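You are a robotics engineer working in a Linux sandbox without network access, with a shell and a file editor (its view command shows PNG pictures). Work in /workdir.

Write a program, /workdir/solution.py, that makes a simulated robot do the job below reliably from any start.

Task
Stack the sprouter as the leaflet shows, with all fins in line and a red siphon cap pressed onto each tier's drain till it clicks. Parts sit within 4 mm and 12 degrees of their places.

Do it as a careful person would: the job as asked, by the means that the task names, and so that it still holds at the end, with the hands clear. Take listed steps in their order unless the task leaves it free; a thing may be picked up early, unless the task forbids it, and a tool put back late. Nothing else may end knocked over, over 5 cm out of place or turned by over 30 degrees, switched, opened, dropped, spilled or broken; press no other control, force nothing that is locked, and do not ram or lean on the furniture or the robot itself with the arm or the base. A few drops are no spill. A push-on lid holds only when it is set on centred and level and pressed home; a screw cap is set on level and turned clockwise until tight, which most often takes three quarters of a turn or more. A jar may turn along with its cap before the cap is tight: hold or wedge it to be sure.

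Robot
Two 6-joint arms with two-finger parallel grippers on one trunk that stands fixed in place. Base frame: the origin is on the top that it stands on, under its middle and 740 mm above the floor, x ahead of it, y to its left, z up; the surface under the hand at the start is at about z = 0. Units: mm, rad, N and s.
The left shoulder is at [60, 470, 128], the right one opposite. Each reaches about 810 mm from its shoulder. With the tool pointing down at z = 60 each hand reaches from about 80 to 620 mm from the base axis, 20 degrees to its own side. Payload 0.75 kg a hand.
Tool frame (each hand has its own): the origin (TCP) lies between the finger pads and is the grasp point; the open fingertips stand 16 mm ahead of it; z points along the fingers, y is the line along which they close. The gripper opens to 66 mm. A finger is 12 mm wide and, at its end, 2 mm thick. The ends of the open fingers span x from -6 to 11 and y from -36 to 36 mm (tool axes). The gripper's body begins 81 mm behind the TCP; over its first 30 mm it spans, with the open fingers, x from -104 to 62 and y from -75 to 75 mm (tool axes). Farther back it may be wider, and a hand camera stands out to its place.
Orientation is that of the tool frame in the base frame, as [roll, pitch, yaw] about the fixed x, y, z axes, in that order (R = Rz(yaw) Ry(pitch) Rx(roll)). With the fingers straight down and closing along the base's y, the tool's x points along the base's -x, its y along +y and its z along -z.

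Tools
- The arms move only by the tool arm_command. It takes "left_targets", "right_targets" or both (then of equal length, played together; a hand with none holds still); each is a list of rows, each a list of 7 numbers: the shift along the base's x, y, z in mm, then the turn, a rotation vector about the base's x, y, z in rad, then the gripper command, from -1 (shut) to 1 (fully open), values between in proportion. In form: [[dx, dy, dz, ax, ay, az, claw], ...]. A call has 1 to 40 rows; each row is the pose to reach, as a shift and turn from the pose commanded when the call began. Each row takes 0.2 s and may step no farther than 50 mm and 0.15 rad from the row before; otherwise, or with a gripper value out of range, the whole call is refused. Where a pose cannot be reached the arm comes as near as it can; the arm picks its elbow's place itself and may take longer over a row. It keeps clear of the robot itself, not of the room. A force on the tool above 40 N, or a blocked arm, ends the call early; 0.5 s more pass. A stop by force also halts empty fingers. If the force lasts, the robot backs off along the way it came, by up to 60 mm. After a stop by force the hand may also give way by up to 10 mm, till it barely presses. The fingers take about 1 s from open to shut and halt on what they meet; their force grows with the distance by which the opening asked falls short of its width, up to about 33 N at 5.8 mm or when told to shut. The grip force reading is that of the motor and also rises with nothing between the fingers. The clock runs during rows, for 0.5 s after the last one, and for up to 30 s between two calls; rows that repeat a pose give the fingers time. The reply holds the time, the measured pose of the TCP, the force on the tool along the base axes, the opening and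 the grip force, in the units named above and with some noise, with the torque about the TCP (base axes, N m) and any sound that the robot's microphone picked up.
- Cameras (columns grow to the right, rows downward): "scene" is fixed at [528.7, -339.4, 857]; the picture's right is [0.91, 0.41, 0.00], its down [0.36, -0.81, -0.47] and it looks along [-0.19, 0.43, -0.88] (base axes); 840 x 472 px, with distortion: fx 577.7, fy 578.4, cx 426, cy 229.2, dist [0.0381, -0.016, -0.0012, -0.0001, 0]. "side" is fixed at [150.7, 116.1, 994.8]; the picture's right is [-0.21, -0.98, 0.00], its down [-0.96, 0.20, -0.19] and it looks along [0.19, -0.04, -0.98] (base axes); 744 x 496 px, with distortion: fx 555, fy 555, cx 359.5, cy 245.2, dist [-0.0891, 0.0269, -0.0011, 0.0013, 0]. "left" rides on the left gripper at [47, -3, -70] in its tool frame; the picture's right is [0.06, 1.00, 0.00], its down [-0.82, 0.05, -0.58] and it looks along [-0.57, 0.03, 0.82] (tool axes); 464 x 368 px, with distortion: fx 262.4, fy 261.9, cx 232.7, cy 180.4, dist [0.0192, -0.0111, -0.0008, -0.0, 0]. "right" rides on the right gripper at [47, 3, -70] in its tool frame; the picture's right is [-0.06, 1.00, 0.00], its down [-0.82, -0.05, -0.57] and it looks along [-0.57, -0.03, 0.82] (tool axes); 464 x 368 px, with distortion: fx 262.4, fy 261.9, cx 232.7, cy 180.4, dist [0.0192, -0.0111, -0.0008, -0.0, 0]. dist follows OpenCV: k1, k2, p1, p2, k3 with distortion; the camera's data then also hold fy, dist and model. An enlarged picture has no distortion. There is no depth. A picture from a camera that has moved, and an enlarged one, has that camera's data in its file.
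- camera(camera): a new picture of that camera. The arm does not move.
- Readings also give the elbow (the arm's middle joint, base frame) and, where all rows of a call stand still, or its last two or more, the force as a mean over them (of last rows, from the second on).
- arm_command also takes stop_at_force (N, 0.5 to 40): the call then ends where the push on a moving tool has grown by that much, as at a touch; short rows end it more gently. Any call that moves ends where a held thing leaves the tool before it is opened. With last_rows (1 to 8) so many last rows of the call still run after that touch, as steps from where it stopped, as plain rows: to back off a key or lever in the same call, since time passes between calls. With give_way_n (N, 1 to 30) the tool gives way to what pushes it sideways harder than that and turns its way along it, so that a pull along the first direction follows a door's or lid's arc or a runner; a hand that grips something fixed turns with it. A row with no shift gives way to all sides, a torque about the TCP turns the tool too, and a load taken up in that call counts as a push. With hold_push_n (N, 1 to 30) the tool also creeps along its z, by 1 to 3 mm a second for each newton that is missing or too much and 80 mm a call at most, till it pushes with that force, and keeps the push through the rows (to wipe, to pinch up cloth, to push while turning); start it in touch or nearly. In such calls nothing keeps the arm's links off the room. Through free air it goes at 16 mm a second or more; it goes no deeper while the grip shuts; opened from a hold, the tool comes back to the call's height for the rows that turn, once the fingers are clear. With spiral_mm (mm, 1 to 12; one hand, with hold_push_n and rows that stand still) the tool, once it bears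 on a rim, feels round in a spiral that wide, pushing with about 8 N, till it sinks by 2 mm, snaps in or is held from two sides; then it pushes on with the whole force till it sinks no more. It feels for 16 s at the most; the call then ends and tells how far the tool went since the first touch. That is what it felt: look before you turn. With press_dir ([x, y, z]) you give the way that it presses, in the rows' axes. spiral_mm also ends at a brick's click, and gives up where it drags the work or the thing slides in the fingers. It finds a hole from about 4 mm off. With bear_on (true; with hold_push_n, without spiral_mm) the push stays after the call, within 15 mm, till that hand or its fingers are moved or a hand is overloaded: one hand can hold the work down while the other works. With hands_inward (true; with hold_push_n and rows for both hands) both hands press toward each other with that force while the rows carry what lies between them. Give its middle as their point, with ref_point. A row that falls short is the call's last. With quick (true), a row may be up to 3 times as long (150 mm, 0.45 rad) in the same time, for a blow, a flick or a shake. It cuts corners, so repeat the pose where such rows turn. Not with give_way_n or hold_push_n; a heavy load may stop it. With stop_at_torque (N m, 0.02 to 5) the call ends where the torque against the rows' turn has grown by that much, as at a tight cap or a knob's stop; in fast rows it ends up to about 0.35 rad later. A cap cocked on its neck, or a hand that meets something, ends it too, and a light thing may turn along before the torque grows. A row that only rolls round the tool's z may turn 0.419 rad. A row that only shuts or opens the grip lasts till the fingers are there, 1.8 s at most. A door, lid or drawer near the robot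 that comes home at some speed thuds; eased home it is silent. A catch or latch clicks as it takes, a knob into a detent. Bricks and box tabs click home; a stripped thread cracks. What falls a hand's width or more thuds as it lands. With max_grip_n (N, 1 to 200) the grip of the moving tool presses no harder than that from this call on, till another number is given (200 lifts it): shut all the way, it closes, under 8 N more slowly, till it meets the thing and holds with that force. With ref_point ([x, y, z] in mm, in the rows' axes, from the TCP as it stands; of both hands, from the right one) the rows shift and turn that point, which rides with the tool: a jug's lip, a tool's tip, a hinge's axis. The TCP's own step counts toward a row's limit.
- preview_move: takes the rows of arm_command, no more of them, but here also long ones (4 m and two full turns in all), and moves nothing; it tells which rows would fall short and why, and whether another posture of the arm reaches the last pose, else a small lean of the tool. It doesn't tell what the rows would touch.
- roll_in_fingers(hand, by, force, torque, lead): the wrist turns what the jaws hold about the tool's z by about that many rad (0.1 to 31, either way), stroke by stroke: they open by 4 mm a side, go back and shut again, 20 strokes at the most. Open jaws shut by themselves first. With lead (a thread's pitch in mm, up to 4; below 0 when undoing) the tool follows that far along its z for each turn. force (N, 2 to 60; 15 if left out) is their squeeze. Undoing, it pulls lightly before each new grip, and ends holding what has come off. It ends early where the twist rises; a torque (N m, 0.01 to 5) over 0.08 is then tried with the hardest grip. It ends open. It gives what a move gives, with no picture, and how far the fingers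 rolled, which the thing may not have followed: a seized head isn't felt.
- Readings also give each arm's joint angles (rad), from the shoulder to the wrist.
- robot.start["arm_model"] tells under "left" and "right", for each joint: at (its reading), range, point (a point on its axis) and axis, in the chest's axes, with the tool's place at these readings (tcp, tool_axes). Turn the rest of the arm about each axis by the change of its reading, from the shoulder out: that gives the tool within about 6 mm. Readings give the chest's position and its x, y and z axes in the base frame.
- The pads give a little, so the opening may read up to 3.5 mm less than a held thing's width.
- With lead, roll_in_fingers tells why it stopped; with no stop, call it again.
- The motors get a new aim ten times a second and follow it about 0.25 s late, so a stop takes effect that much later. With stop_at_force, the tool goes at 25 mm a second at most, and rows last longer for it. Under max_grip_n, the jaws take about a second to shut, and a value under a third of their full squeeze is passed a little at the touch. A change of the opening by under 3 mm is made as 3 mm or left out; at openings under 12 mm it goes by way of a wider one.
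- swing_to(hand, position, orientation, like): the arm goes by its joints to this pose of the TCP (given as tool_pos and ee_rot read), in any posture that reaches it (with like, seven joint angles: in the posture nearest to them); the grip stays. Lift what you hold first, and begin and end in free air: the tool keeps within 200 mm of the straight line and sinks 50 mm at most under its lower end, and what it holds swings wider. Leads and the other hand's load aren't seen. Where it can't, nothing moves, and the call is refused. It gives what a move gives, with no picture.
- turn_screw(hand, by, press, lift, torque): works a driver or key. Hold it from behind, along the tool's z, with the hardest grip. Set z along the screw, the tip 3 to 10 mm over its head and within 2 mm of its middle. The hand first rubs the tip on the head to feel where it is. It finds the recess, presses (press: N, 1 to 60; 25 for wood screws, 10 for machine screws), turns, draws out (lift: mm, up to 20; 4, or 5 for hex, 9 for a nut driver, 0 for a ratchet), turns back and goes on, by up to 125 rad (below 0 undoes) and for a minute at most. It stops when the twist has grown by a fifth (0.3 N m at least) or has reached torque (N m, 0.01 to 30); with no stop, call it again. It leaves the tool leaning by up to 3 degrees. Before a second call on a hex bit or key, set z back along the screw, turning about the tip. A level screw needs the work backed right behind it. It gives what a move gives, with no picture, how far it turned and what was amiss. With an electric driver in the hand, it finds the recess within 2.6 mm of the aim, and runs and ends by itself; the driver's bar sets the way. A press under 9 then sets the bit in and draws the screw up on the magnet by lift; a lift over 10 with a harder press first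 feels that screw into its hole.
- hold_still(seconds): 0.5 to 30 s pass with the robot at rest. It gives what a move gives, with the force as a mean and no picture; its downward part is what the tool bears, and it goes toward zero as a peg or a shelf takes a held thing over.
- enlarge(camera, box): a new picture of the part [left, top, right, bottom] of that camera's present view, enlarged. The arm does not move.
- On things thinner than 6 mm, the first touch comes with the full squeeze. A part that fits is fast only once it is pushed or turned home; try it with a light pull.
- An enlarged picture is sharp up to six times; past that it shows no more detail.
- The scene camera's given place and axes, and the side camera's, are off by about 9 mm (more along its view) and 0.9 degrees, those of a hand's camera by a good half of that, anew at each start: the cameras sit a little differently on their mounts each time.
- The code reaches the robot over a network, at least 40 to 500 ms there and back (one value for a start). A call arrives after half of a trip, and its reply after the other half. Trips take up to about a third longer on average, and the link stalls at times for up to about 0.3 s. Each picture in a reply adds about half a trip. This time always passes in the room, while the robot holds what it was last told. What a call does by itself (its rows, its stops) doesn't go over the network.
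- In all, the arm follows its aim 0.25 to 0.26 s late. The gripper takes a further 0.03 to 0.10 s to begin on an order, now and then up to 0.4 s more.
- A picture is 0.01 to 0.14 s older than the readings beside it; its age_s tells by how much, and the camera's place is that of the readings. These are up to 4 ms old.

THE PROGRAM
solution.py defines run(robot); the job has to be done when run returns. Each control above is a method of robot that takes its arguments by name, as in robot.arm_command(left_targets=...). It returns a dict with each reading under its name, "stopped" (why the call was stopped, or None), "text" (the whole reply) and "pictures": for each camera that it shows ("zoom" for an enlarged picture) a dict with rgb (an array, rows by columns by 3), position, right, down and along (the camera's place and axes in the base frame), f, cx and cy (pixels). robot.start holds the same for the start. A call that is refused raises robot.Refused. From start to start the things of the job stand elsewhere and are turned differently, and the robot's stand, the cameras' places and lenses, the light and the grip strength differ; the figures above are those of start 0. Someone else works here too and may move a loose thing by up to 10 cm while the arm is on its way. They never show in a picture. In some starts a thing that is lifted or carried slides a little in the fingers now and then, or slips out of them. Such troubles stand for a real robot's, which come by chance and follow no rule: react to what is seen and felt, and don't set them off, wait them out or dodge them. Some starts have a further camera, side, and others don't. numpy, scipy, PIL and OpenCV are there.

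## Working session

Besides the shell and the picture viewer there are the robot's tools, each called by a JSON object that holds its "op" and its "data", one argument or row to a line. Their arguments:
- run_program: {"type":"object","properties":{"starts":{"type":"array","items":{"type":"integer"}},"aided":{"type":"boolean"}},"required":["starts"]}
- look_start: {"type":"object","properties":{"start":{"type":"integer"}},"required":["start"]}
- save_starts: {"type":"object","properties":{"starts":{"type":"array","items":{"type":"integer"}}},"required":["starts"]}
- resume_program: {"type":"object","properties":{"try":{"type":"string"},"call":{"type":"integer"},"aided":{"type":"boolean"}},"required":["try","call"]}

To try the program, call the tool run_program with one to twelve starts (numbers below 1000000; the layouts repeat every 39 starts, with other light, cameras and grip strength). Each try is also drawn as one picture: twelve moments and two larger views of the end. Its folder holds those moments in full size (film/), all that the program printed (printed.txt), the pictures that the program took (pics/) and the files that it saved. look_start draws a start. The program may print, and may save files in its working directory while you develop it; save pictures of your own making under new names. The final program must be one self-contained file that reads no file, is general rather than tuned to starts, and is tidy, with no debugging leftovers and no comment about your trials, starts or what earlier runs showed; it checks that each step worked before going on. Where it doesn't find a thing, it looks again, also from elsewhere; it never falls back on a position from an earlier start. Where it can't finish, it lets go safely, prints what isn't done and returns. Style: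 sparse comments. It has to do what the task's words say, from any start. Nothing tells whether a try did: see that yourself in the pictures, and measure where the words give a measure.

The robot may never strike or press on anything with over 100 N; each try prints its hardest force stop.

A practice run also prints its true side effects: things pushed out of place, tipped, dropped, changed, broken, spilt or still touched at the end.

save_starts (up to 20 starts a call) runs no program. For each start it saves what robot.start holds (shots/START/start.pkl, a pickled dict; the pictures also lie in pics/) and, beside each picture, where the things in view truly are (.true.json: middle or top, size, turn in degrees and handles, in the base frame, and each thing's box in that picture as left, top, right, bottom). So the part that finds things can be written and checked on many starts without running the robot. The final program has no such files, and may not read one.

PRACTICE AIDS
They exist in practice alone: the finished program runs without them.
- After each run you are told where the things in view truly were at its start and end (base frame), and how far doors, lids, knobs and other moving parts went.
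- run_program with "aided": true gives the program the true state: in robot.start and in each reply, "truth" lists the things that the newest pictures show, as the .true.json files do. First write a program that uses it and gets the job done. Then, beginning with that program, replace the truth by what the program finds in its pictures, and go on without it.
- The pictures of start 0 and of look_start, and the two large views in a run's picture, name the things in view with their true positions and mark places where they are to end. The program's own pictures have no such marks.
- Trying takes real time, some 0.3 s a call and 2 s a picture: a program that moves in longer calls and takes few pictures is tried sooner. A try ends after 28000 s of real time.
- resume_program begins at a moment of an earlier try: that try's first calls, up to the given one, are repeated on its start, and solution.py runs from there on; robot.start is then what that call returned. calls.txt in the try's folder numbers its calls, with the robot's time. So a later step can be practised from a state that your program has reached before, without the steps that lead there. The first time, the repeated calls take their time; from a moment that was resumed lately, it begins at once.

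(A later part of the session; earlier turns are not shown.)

```bash
cd /workdir && wc -l src/*.py && cat build.sh
```

```text
   51 src/devwrap.py
  174 src/p0_base.py
  397 src/p1_vision.py
  366 src/p2_arm.py
  129 src/p3_calib.py
  161 src/p4_plan.py
  178 src/p5_scout.py
  236 src/p6_job.py
 1692 total
#!/bin/bash
# build.sh            final program
# build.sh dev [x.py] with logging (and an experiment's run)
cd /workdir
if [ "$1" = dev ]; then cat src/p[0-9]*.py $2 src/devwrap.py > solution.py; else cat src/p[0-9]*.py | grep -v '#D$' > solution.py; fi
python3 -m py_compile solution.py && wc -l solution.py
```

```bash
cd /workdir && cat src/p0_base.py src/p1_vision.py
```

```text
"""Stacks the sprouter: dish, green tier, cap, yellow tier, cap, teal tier, cap, lid.

Lengths are in mm and angles in rad. The arms and cameras are first calibrated on the
parts themselves; every pose after that is measured again just before it is used.
"""
import collections
import contextlib
import copy
import functools
import itertools
import math

import cv2
import numpy as np
from scipy.spatial import ConvexHull
from scipy.spatial.transform import Rotation

DEG = math.pi / 180
UP = np.array([0.0, 0.0, 1.0])

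# A part's frame has its origin under its axis and x toward the fin.
TIERS = ("green", "yellow", "teal")
PARTS = ("dish", *TIERS, "lid")
RADIUS, WALL_RADIUS, MOUTH_RADIUS, FOOT_RADIUS, FOOT = 64.0, 62.5, 61.0, 58.5, 7.0
HEIGHT = {"dish": 40.0, "green": 42.0, "yellow": 42.0, "teal": 42.0, "lid": 10.0}
FIN_END, FIN_HALF, FIN_LOW, FIN_HIGH = 86.0, 3.8, 15.0, 39.3
DRAIN_ANGLE = {"green": 180 * DEG, "yellow": -60 * DEG, "teal": 60 * DEG}
DRAIN_OFFSET, DRAIN_TOP, DRAIN_SEAT, TIER_FLOOR = 31.0, 18.0, 7.5, 4.0
KNOB_RADIUS, KNOB_TOP, VENT_RING = 12.0, 34.0, 38.0
# A cap's frame has its origin in its middle and z toward the closed end.
CAP_RADIUS, CAP_HALF = 9.0, 12.5
# The leaflet's frame has its origin in the middle of its front foot and x toward its back.
LEAFLET_HALF, LEAFLET_TOP, LEAFLET_LEAN = 210.0, 264.0, 30 * DEG

WORK_MIDDLE, WORK_HALF = np.array([340.0, 130.0, 0.0]), (300, 430)
SHOULDER = {"left": np.array([60.0, 470.0, 128.0]), "right": np.array([60.0, -470.0, 128.0])}
UPPER_ARM, FOREARM, HAND, ELBOW_SET = 305.94, 300.0, 199.8, 0.1974
FULL_GAP, TIP, TIP_MIDDLE = 66.0, 16.7, 3.3


class Trouble(Exception):
    """A step went wrong in a way that a new attempt may mend."""


def rot_x(a):
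    c, s = math.cos(a), math.sin(a)
    return np.array([[1, 0, 0], [0, c, -s], [0, s, c]])


def rot_y(a):
    c, s = math.cos(a), math.sin(a)
    return np.array([[c, 0, s], [0, 1, 0], [-s, 0, c]])


def rot_z(a):
    c, s = math.cos(a), math.sin(a)
    return np.array([[c, -s, 0], [s, c, 0], [0, 0, 1]])


def turn(vector):
    return cv2.Rodrigues(np.array(vector, float))[0]


def turn_vector(rot):
    return Rotation.from_matrix(rot).as_rotvec()


def norm(v):
    return np.linalg.norm(v, axis=-1)


def unit(v):
    return v / (norm(v)[..., None] + 1e-12)


def wrap(angle, period=2 * math.pi):
    return (angle + period / 2) % period - period / 2


def bearing(v):
    return math.atan2(v[1], v[0])


def ray(angle):
    return np.array([math.cos(angle), math.sin(angle), 0.0])


def circle(radius, z, count=72):
    a = np.arange(count) * 2 * math.pi / count
    return np.c_[radius * np.cos(a), radius * np.sin(a), np.full(count, z)]


def grid(*ranges):
    return np.array(list(itertools.product(*ranges)), float)


class Pose:
    def __init__(self, pos=(0, 0, 0), rot=np.eye(3)):
        self.pos, self.rot = np.array(pos, float), np.array(rot, float)

    def __matmul__(self, other):
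        return Pose(self.apply(other.pos), self.rot @ other.rot)

    def apply(self, points):
        return np.asarray(points) @ self.rot.T + self.pos

    def local(self, points):
        return (np.asarray(points) - self.pos) @ self.rot

    def inverse(self):
        return Pose(-self.pos @ self.rot, self.rot.T)

    def shifted(self, shift):
        return Pose(self.pos + shift, self.rot)

    def nudged(self, six):
        return Pose(self.pos + six[:3], turn(six[3:]) @ self.rot)

    @property
    def yaw(self):
        return bearing(self.rot[:, 0])

    @property
    def axis(self):
        return self.rot[:, 2]

    @property
    def tilt(self):
        return math.acos(np.clip(self.rot[2, 2], -1, 1))


def upright(pos, yaw=0.0):
    return Pose(pos, rot_z(yaw))


def tool_down(yaw, lean=0.0):
    """Tool pointing down with its camera looking toward yaw, its tip leaning that way."""
    return rot_z(yaw) @ rot_y(-lean) @ np.diag([-1.0, 1.0, -1.0])


def links(hand, q):
    """Tool pose, elbow and wrist for six joint angles."""
    waist = rot_z(q[0])
    elbow = SHOULDER[hand] + waist @ rot_y(q[1] + ELBOW_SET)[:, 2] * UPPER_ARM
    forearm = waist @ rot_y(q[1] + q[2])
    wrist = elbow + forearm[:, 2] * FOREARM
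    rot = forearm @ rot_z(q[3]) @ rot_y(q[4]) @ rot_z(q[5])
    return Pose(wrist + rot[:, 2] * HAND, rot), elbow, wrist


def forward(hand, q):
    return links(hand, q)[0]


def inverse(hand, pose):
    """Joint angles with the elbow up; out of reach, those of the stretched arm."""
    w = pose.pos - pose.axis * HAND - SHOULDER[hand]
    d = min(max(math.hypot(*w), 20.0), UPPER_ARM + FOREARM - 1e-6)
    waist, line = math.atan2(w[1], w[0]), math.atan2(math.hypot(w[0], w[1]), w[2])
    upper = line - math.acos((UPPER_ARM ** 2 + d * d - FOREARM ** 2) / (2 * UPPER_ARM * d))
    fore = line + math.acos((FOREARM ** 2 + d * d - UPPER_ARM ** 2) / (2 * FOREARM * d))
    m = (rot_z(waist) @ rot_y(fore)).T @ pose.rot
    return np.array([waist, upper - ELBOW_SET, fore - upper + ELBOW_SET, math.atan2(m[1, 2], m[0, 2]),
                     math.acos(min(max(m[2, 2], -1), 1)), math.atan2(m[2, 1], -m[2, 0])])


def finger_section(side, gap, back):
    """The four corners of a finger, this far behind its tip, in the tool frame."""
    return grid((TIP_MIDDLE + 5 + 0.22 * back, TIP_MIDDLE - 5 - 0.323 * back),
                side * (gap / 2 + np.array([0.081 * back, 1.8 + 0.373 * back])), [TIP - back])


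def finger_shape(side, gap, length):
    return np.r_[finger_section(side, gap, 0), finger_section(side, gap, length)]
# ---------------------------------------------------------------- pictures

def ramp(x, low, high):
    return np.clip((x - low) / (high - low), 0, 1)


def tint(rgb):
    """Log colour ratios and a little brightness: nearly blind to shadows."""
    log = np.log(rgb + 8)
    return np.stack([log[..., 0] - log[..., 1], log[..., 1] - log[..., 2], 0.3 * log.mean(-1)], -1)


def likeness(colour, rgb):
    t = tint(rgb)
    a, b, light = t[..., 0], t[..., 1], rgb.max(-1)
    if colour == "yellow":
        return ramp(b - 1.3 * a, 0.22, 0.42) * ramp(a, -0.18, -0.06) * ramp(b, 0.3, 0.5)
    if colour == "green":
        return ramp(-a, 0.04, 0.16) * ramp(b + 0.55 * a, 0.0, 0.14)
    if colour == "teal":
        return ramp(-a, 0.1, 0.25) * ramp(-b - 0.55 * a, -0.1, 0.02)
    if colour == "red":
        return ramp(a - b, 0.12, 0.42) * ramp(a, 0.3, 0.55)
    if colour == "white":
        return ramp(-np.abs(a - 0.03), -0.2, -0.12) * ramp(-b, -0.4, -0.26) * ramp(light, 70, 110)
    return ramp(-light, -125, -85) * ramp(-np.hypot(a, b), -0.65, -0.4)


class View:
    """A picture, its camera's pose and the pixels that the fingers hide."""

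    def __init__(self, picture, pose):
        self.pose = pose
        self.rgb = cv2.GaussianBlur(picture["rgb"].astype(np.float32), (0, 0), 0.7)
        self.focal = np.array([picture["f"], picture.get("fy", picture["f"])])
        self.centre = np.array([picture["cx"], picture["cy"]])
        self.dist = picture.get("dist")
        self.open = np.zeros(self.rgb.shape[:2], np.float32)
        self.open[3:-3, 3:-3] = 1

    def project(self, points, pose=None):
        p = (pose or self.pose).local(points)
        depth = np.maximum(p[..., 2], 1.0)
        x, y = np.clip(p[..., 0] / depth, -20, 20), np.clip(p[..., 1] / depth, -20, 20)
        if self.dist is not None:
            k1, k2, p1, p2 = self.dist[:4]
            r2 = np.minimum(x * x + y * y, 1.6)
            gain = 1 + k1 * r2 + k2 * r2 * r2
            x, y = (x * gain + 2 * p1 * x * y + p2 * (r2 + 2 * x * x),
                    y * gain + 2 * p2 * x * y + p1 * (r2 + 2 * y * y))
        return np.stack([x, y], -1) * self.focal + self.centre

    def onto_level(self, pixel, z):
        """The point at height z that shows at this pixel."""
        aim = np.array(pixel, float)
        for _ in range(3):
            way = self.pose.rot @ np.r_[(aim - self.centre) / self.focal, 1]
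            aim += pixel - self.project(self.pose.pos + 500 * way)
        return self.pose.pos + way * (z - self.pose.pos[2]) / min(way[2], -1e-3)

    def scale(self, point):
        """Pixels per mm at this point."""
        return self.focal[0] / max(self.pose.local(point)[2], 1.0)

    def sample(self, pixels, image=None):
        image = self.rgb if image is None else image
        flat = pixels.reshape(-1, 2).astype(np.float32)
        padded = np.resize(flat, (len(flat) // 1024 + 1, 1024, 2))
        values = cv2.remap(image, padded, None, cv2.INTER_LINEAR).reshape(-1, *image.shape[2:])
        return values[:len(flat)].reshape(pixels.shape[:-1] + image.shape[2:])

    def shows(self, pixels):
        return self.sample(pixels, self.open) > 0.99

    def cover(self, points):
        mask = np.zeros(self.open.shape, np.uint8)
        cv2.fillConvexPoly(mask, cv2.convexHull(np.round(self.project(points)).astype(np.int32)), 1)
        return mask

    def hide(self, points, margin=3):
        self.open[cv2.dilate(self.cover(points), np.ones((2 * margin + 1,) * 2, np.uint8)) > 0] = 0


def given_pose(picture):
    u, _, v = np.linalg.svd(np.c_[picture["right"], picture["down"], picture["along"]])
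    return Pose(picture["position"], u @ v)


# ---------------------------------------------------------------- fitting shapes to edges

def body_shape(name):
    if name == "dish":
        return np.r_[circle(RADIUS, 1.5), circle(RADIUS, HEIGHT[name])]
    low = 7.5 if name == "lid" else FOOT
    return np.r_[circle(FOOT_RADIUS, 0), circle(RADIUS, low), circle(RADIUS, HEIGHT[name])]


def colour_of(name):
    return "white" if name in ("dish", "lid") else name


FIN_SHAPE = grid((RADIUS - 1, FIN_END - 0.4), (0.3 - FIN_HALF, FIN_HALF - 0.3), (FIN_LOW, FIN_HIGH))
KNOB_HEAD = np.r_[circle(KNOB_RADIUS, KNOB_TOP - 2.5, 36), circle(KNOB_RADIUS - 2.3, KNOB_TOP, 36)]
CAP_HEAD = np.r_[circle(CAP_RADIUS, CAP_HALF - 3, 36), circle(CAP_RADIUS - 2.7, CAP_HALF, 36)]
CAP_SHAPE = np.r_[circle(CAP_RADIUS - 0.2, -CAP_HALF, 36), CAP_HEAD]


def top_shapes(name):
    """A part's upper edges. Its sides are left out: they mirror what is around them."""
    rim = (circle(RADIUS - DR, HEIGHT[name]), colour_of(name))
    if name == "lid":
        return [rim, (KNOB_HEAD, "green")]
    return [rim, (FIN_SHAPE[FIN_SHAPE[:, 2] == FIN_HIGH], colour_of(name)), (circle(MOUTH_RADIUS - DM, HEIGHT[name]), "mouth")]


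def shapes_of(name, whole=True):
    return top_shapes(name) if whole else [(body_shape(name), colour_of(name))]


def cap_shapes(pose):
    """A standing cap's side mirrors the table, so only its upper end is matched."""
    if abs(pose.axis[2]) < 0.7:
        return [(CAP_SHAPE, "red")]
    return [(CAP_HEAD if pose.axis[2] > 0 else circle(CAP_RADIUS - 0.2, -CAP_HALF, 36), "red")]


def silhouette(view, shape, pose, count):
    """Evenly spaced points of a convex shape's outline, their pixels and outward normals."""
    flat = view.project(pose.apply(shape))
    order = cv2.convexHull(flat.astype(np.float32), returnPoints=False)[:, 0]
    after = np.roll(order, -1)
    sides = flat[after] - flat[order]
    run = np.r_[0, np.cumsum(norm(sides))]
    at = (np.arange(count) + 0.5) * run[-1] / count
    k = np.clip(np.searchsorted(run, at) - 1, 0, len(order) - 1)
    share = ((at - run[k]) / (run[k + 1] - run[k] + 1e-9))[:, None]
    points = shape[order[k]] * (1 - share) + shape[after[k]] * share
    return points, view.project(pose.apply(points)), unit(sides[k][:, ::-1] * [1, -1])


DR, DM = 0, 0.2
def outline(view, shapes, pose, count):
    """The visible outline of a thing: (points, pixels, normals, colour) for each piece."""
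    hulls = [cv2.convexHull(view.project(pose.apply(shape)).astype(np.float32)) for shape, _ in shapes]
    pieces = []
    for i, (shape, colour) in enumerate(shapes):
        points, pixels, normals = silhouette(view, shape, pose, count)
        keep = view.shows(pixels)
        if colour == "mouth":
            normals = -normals
        for k, (hull, (_, other)) in enumerate(zip(hulls, shapes)):
            if k != i and other == colour:
                keep &= [cv2.pointPolygonTest(hull, (float(u), float(v)), True) < -2 for u, v in pixels]
        pieces.append((points[keep], pixels[keep], normals[keep], colour))
    return pieces


def find_edges(view, pixels, normals, colour, reach):
    """Where along each normal the colour ends, and whether there is such an edge."""
    steps = np.arange(-round(reach) - 3, round(reach) + 3.1, 0.5)
    along = pixels[:, None] + steps[None, :, None] * normals[:, None]
    rgb = view.sample(along)
    t = tint(rgb)
    like = ramp(t[..., 2], t[..., 2].min(1)[:, None], t[..., 2].max(1)[:, None] + 1e-6) if colour == "mouth" else likeness(colour, rgb)
    contrast = norm(t[:, 8:-4] - t[:, 4:-8])
    inside, outside = np.maximum(like[:, 1:-11], like[:, 3:-9]), like[:, 10:-2]
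    score = np.minimum(contrast, 0.25 + 0.25 * contrast) * (0.15 + inside) * (1.2 - 0.8 * outside)
    score *= view.shows(along[:, 6:-6])
    best = score.argmax(1)
    rows = np.arange(len(best))
    step = rgb[rows, best + 10] - rgb[rows, best + 2]
    slope = np.maximum(((rgb[:, 2:] - rgb[:, :-2]) * step[:, None]).sum(2), 0) ** 2
    slope *= np.abs(np.arange(slope.shape[1]) - (best + 5)[:, None]) <= 3
    shift = (slope * steps[1:-1]).sum(1) / (slope.sum(1) + 1e-9)
    found = (score[rows, best] > 0.025) & (best > 0) & (best < score.shape[1] - 1)
    return pixels + shift[:, None] * normals, found


class Edges:
    """Edge pixels that were matched to points on a thing's outline."""

    def __init__(self, view, shapes, pose, reach, count=120):
        rows, self.sought, self.full = [np.zeros((0, 7))], 0, count
        for points, pixels, normals, colour in outline(view, shapes, pose, count):
            if len(points):
                edge, found = find_edges(view, pixels, normals, colour, reach)
                rows.append(np.c_[points, edge, normals][found])
                self.sought += len(points)
        self.view, self.rows = view, np.vstack(rows)

    def misfit(self, pose, camera=None):
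        pixels = self.view.project(pose.apply(self.rows[:, :3]), camera)
        return ((pixels - self.rows[:, 3:5]) * self.rows[:, 5:]).sum(1)

    def agreement(self, pose, camera=None, within=1.0):
        """The share of the visible outline that lies on an edge."""
        if self.sought < 0.15 * self.full:
            return 0.0
        return (np.abs(self.misfit(pose, camera)) < within).sum() / self.sought


def solve(misfit, spread, softness, start=None):
    """Robust least squares in pixels, each unknown held to zero by its spread."""
    spread = np.maximum(spread, 1e-6)
    x = np.zeros(len(spread)) if start is None else start / spread
    for _ in range(6):
        r = misfit(x * spread)
        jac = np.array([(misfit((x + 1e-3 * e) * spread) - r) * 1e3 for e in np.eye(len(x))]).T
        weighted = jac.T / (1 + (r / softness) ** 2) / max(softness, 0.6) ** 2
        step = np.linalg.solve(weighted @ jac + np.eye(len(x)), -weighted @ r - x)
        x += step
        if np.abs(step).max() < 2e-3:
            break
    return x * spread


def fit_pose(view, shapes, guess, spread, reach):
    """Refines a pose on edges up to reach mm away; spread says how far it may shift and turn."""
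    scale, x = view.scale(guess.pos), np.zeros(6)
    reach = max(4.0, reach * scale)
    for pixels in (reach, reach, max(reach / 2, 3), max(reach / 4, 2), max(reach / 8, 2), max(reach / 12, 2)):
        edges = Edges(view, shapes, guess.nudged(x), pixels)
        if len(edges.rows) < 12:
            return guess, 0.0
        x = solve(lambda y: edges.misfit(guess.nudged(y)), spread, 0.2 * pixels, x)
    return guess.nudged(x), edges.agreement(guess.nudged(x), within=max(1.0, 0.3 * scale))


# ---------------------------------------------------------------- finding things

def body_scores(view, name, centres):
    """How well a part's body would match the picture at each of these places."""
    colour, top = colour_of(name), HEIGHT[name]
    low = 7.5 if name == "lid" else 3.0
    spokes = circle(1, 0, 32)
    facing = (view.pose.pos - centres) @ spokes.T > RADIUS
    rim = centres[:, None] + RADIUS * spokes + np.where(facing, low, top)[..., None] * UP
    pixels = view.project(rim)
    outward = unit(view.project(rim + spokes) - pixels)
    span = np.maximum(3.5 * view.focal[0] / norm(rim - view.pose.pos), 2.0)[..., None] * outward
    inner, outer = view.sample(pixels - span), view.sample(pixels + span)
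    seen = view.shows(pixels - span) & view.shows(pixels + span)
    match = (ramp(norm(tint(inner) - tint(outer)), 0.03, 0.16) * likeness(colour, inner)
             * (1 - 0.5 * likeness(colour, outer)))
    score = (match * seen).sum(1) / np.maximum(seen.sum(1), 20)
    if colour == "white":
        middle = view.project(centres[:, None] + np.r_[circle(5, 26, 4), [[0, 0, 30]]])
        knob = likeness("green", view.sample(middle)).max(1)
        plate = likeness("white", view.sample(view.project(centres[:, None] + circle(50, top, 8)))).mean(1)
        score *= (0.3 + 0.7 * (knob if name == "lid" else 1 - knob)) * (0.4 + 0.6 * plate)
    return score


def find_body(view, name, middle, half_size, z=0.0):
    """The best place for a part within a box, refined on its edges, and how well it fits."""
    centres = grid(*(np.arange(m - h, m + h + 1, 3.0) for m, h in zip(middle[:2], half_size)), [z])
    probes = view.project(centres[:, None] + circle(WALL_RADIUS - 1, HEIGHT[name], 6))
    centres = centres[(likeness(colour_of(name), view.sample(probes)) > 0.3).sum(1) >= 2]
    if not len(centres):
        return None, 0.0
    scores = np.concatenate([body_scores(view, name, c) for c in np.array_split(centres, len(centres) // 4000 + 1)])
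    if scores.max() < 0.3:
        return None, 0.0
    guess = upright(centres[scores.argmax()])
    pose, agreement = fit_pose(view, shapes_of(name, False), guess, [5, 5, 3, 0.01, 0.01, 0], 5)
    return pose, min(agreement, 1.6 * scores.max())


def find_fin(view, name, pose):
    """The pose turned about its axis so that the fin matches best, and how well."""
    colour, shapes = colour_of(name), shapes_of(name, False)
    span = max(1.5, 1.5 * view.scale(pose.pos))
    body = cv2.dilate(view.cover(pose.apply(shapes[0][0])), np.ones((5, 5), np.uint8)).astype(np.float32)
    scores = []
    for yaw in np.arange(0, 360, 1.5) * DEG:
        _, pixels, normals = silhouette(view, FIN_SHAPE, pose @ upright([0, 0, 0], yaw), 40)
        seen = view.shows(pixels) & (view.sample(pixels, body) < 0.01)
        inner, outer = view.sample(pixels - span * normals), view.sample(pixels + span * normals)
        match = (ramp(norm(tint(inner) - tint(outer)), 0.03, 0.16) * likeness(colour, inner)
                 * (1 - 0.5 * likeness(colour, outer)))
        scores.append((match * seen).sum() / max(seen.sum(), 12))
    return pose @ upright([0, 0, 0], np.argmax(scores) * 1.5 * DEG), max(scores)


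def find_vents(view, pose):
    """The lid's pose turned so that its ring of eight vents matches."""
    angles = np.arange(-22, 23) * DEG
    rings = [pose.apply(circle(VENT_RING, HEIGHT["lid"], 8) @ rot_z(a).T) for a in angles]
    light = view.sample(view.project(np.array(rings))).sum(-1)
    return pose @ upright([0, 0, 0], angles[(light / np.median(light + 1, 0)).sum(1).argmin()])


def find_bore(view, near):
    """The middle of the drain's dark bore on the level of near, or None."""
    places = near + grid(*[np.arange(-6, 6.01, 0.2)] * 2, [0])
    light = np.log(view.rgb.sum(-1) + 20)
    ring, disc = (view.project(places[:, None] + circle(radius, 0, 12)) for radius in (2.9, 1.5))
    score = np.sort(view.sample(ring, light), 1)[:, 2] - np.sort(view.sample(disc, light), 1)[:, -2]
    score *= view.shows(disc).all(1)
    if score.max() < 0.2:
        return None
    weights = np.maximum(score - 0.7 * score.max(), 0) * (norm(places - places[score.argmax()]) < 2)
    return np.average(places, 0, weights)


def find_leaflet(views):
    """The pose of the standing leaflet that suits all views best, and how well it does."""
    width, length = LEAFLET_HALF, LEAFLET_TOP / math.cos(LEAFLET_LEAN)
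    across, along = np.linspace(25 - width, width - 25, 8), np.linspace(25, length - 25, 6)
    border = np.r_[grid([0], across, [0, length]), grid([0], [-width, width], along)] @ rot_y(LEAFLET_LEAN).T
    inward = np.r_[grid([0], 0 * across, [1, -1]), grid([0], [1, -1], 0 * along)] @ rot_y(LEAFLET_LEAN).T
    images = [np.dstack([tint(view.rgb), likeness("white", view.rgb)]).astype(np.float32) for view in views]

    def score(places, yaw, span):
        match, seen = 0, 0
        for view, image in zip(views, images):
            pixels = [view.project(places[:, None] + (border + s * inward) @ rot_z(yaw).T) for s in (span, -span)]
            inner, outer = (view.sample(p, image) for p in pixels)
            shown = view.shows(pixels[0]) & view.shows(pixels[1])
            contrast = ramp(norm((inner - outer)[..., :3]), 0.03, 0.16)
            match = match + shown * contrast * inner[..., 3] * (1 - 0.7 * outer[..., 3])
            seen = seen + shown
        return (match / (seen + 0.5)).mean(1)

    pose, fit = upright(WORK_MIDDLE + [260, 0, 0]), 0.0
    for pitch, reach, turns in ((8, (130, 280), np.arange(-15, 16, 3)), (2, (12, 20), np.arange(-3, 3.1, 0.75))):
        places = pose.pos + grid(*(np.arange(-r, r + 1, pitch * k) for r, k in zip(reach, (1, 1.5))), [0])
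        yaws = pose.yaw + turns * DEG
        scores = np.array([score(places, yaw, 2 + 0.7 * pitch) for yaw in yaws])
        turned, placed = np.unravel_index(scores.argmax(), scores.shape)
        pose, fit = upright(places[placed], yaws[turned]), scores.max()
    return pose, fit


def red_spots(view, z=CAP_RADIUS):
    """Places at this height where a red blob of a cap's size shows, the reddest first."""
    mask = ((likeness("red", view.rgb) > 0.5) & (view.open > 0)).astype(np.uint8)
    mask = cv2.morphologyEx(mask, cv2.MORPH_CLOSE, np.ones((3, 3), np.uint8))
    spots = []
    for contour in cv2.findContours(mask, cv2.RETR_EXTERNAL, cv2.CHAIN_APPROX_SIMPLE)[0]:
        moments = cv2.moments(cv2.convexHull(contour))
        if moments["m00"] < 12:
            continue
        pixel = np.array([moments["m10"], moments["m01"]]) / moments["m00"]
        spot = view.onto_level(pixel, z)
        slant = view.pose.local(spot)[2] / norm(spot - view.pose.pos)
        area = moments["m00"] * slant / view.scale(spot) ** 2
        t = tint(view.sample(pixel + grid((-1, 0, 1), (-1, 0, 1)) * math.sqrt(moments["m00"]) / 4))
        redness = np.percentile(t[:, 0] - t[:, 1], 75)
        if 130 < area < 720 and redness > 0.4:
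            spots.append((redness, spot))
    return [spot for _, spot in sorted(spots, key=lambda s: -s[0])]


def lying_cap(pos, heading):
    """A cap on its side with its closed end toward heading; its x points down."""
    return Pose(pos, rot_z(heading) @ rot_y(math.pi / 2))


def fit_cap(view, spot):
    """Tries a cap standing and lying in all directions at a red spot; the best pose and its fit."""
    floor, scale = spot[2] - CAP_RADIUS, view.scale(spot)
    standing = Pose([*view.onto_level(view.project(spot), floor + 18)[:2], floor + CAP_HALF])
    best = (math.inf, None, 0.0)
    for guess in [standing] + [lying_cap(spot, heading * 30 * DEG) for heading in range(12)]:
        pose, agreement = fit_pose(view, cap_shapes(guess), guess, [4, 4, 0, 0, 0, 0.4], 4)
        edges = Edges(view, cap_shapes(pose), pose, max(3.0, 2 * scale))
        misses = np.minimum(np.abs(edges.misfit(pose)) / scale, 1.0)
        cost = (misses.sum() + edges.sought - len(misses)) / max(edges.sought, 1)
        if agreement > 0 and cost < best[0]:
            best = (cost, pose, agreement)
    _, pose, agreement = best
    if pose and pose.axis[2] > 0.7:
        middle, rim = (np.median(view.sample(view.project(pose.apply(circle(r, CAP_HALF))))[:, 0]) for r in (2.5, 6.8))
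        note("      end", middle / rim)  #D
        if middle < 0.75 * rim:
            pose = Pose(pose.pos, rot_x(math.pi))
    return pose, agreement


def fit_fingers(pictures, mount):
    """Edges of the open fingers, which stand still while the background changes."""
    view = View(dict(pictures[0], rgb=np.percentile([p["rgb"] for p in pictures], 75, axis=0)), mount)
    shapes = [(finger_shape(side, FULL_GAP, 80), "dark") for side in (-1, 1)]
    points, _, normals = (np.vstack(c) for c in zip(*(silhouette(view, s, Pose(), 900) for s, _ in shapes)))
    tips = points[:, 2] > TIP - 22
    shifts = grid(range(-8, 9, 2), range(-8, 9, 2), range(-18, 19, 3)) @ mount.rot.T
    pixels = view.project(points[tips] - shifts[:, None])
    light = np.log(view.rgb.mean(-1) + 8)
    step = view.sample(pixels + 4 * normals[tips], light) - view.sample(pixels - 4 * normals[tips], light)
    view.pose = mount.shifted(shifts[step.sum(1).argmax()])
    for reach in (6, 4, 2):
        edges = Edges(view, shapes, Pose(), reach, 900)
        edges.rows = edges.rows[edges.rows[:, 2] > TIP - 22]
        view.pose = view.pose.nudged(solve(lambda x: edges.misfit(Pose(), view.pose.nudged(x)),
                                           [5] * 3 + [0.002] * 3, 0.2 * reach))
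    return edges
```

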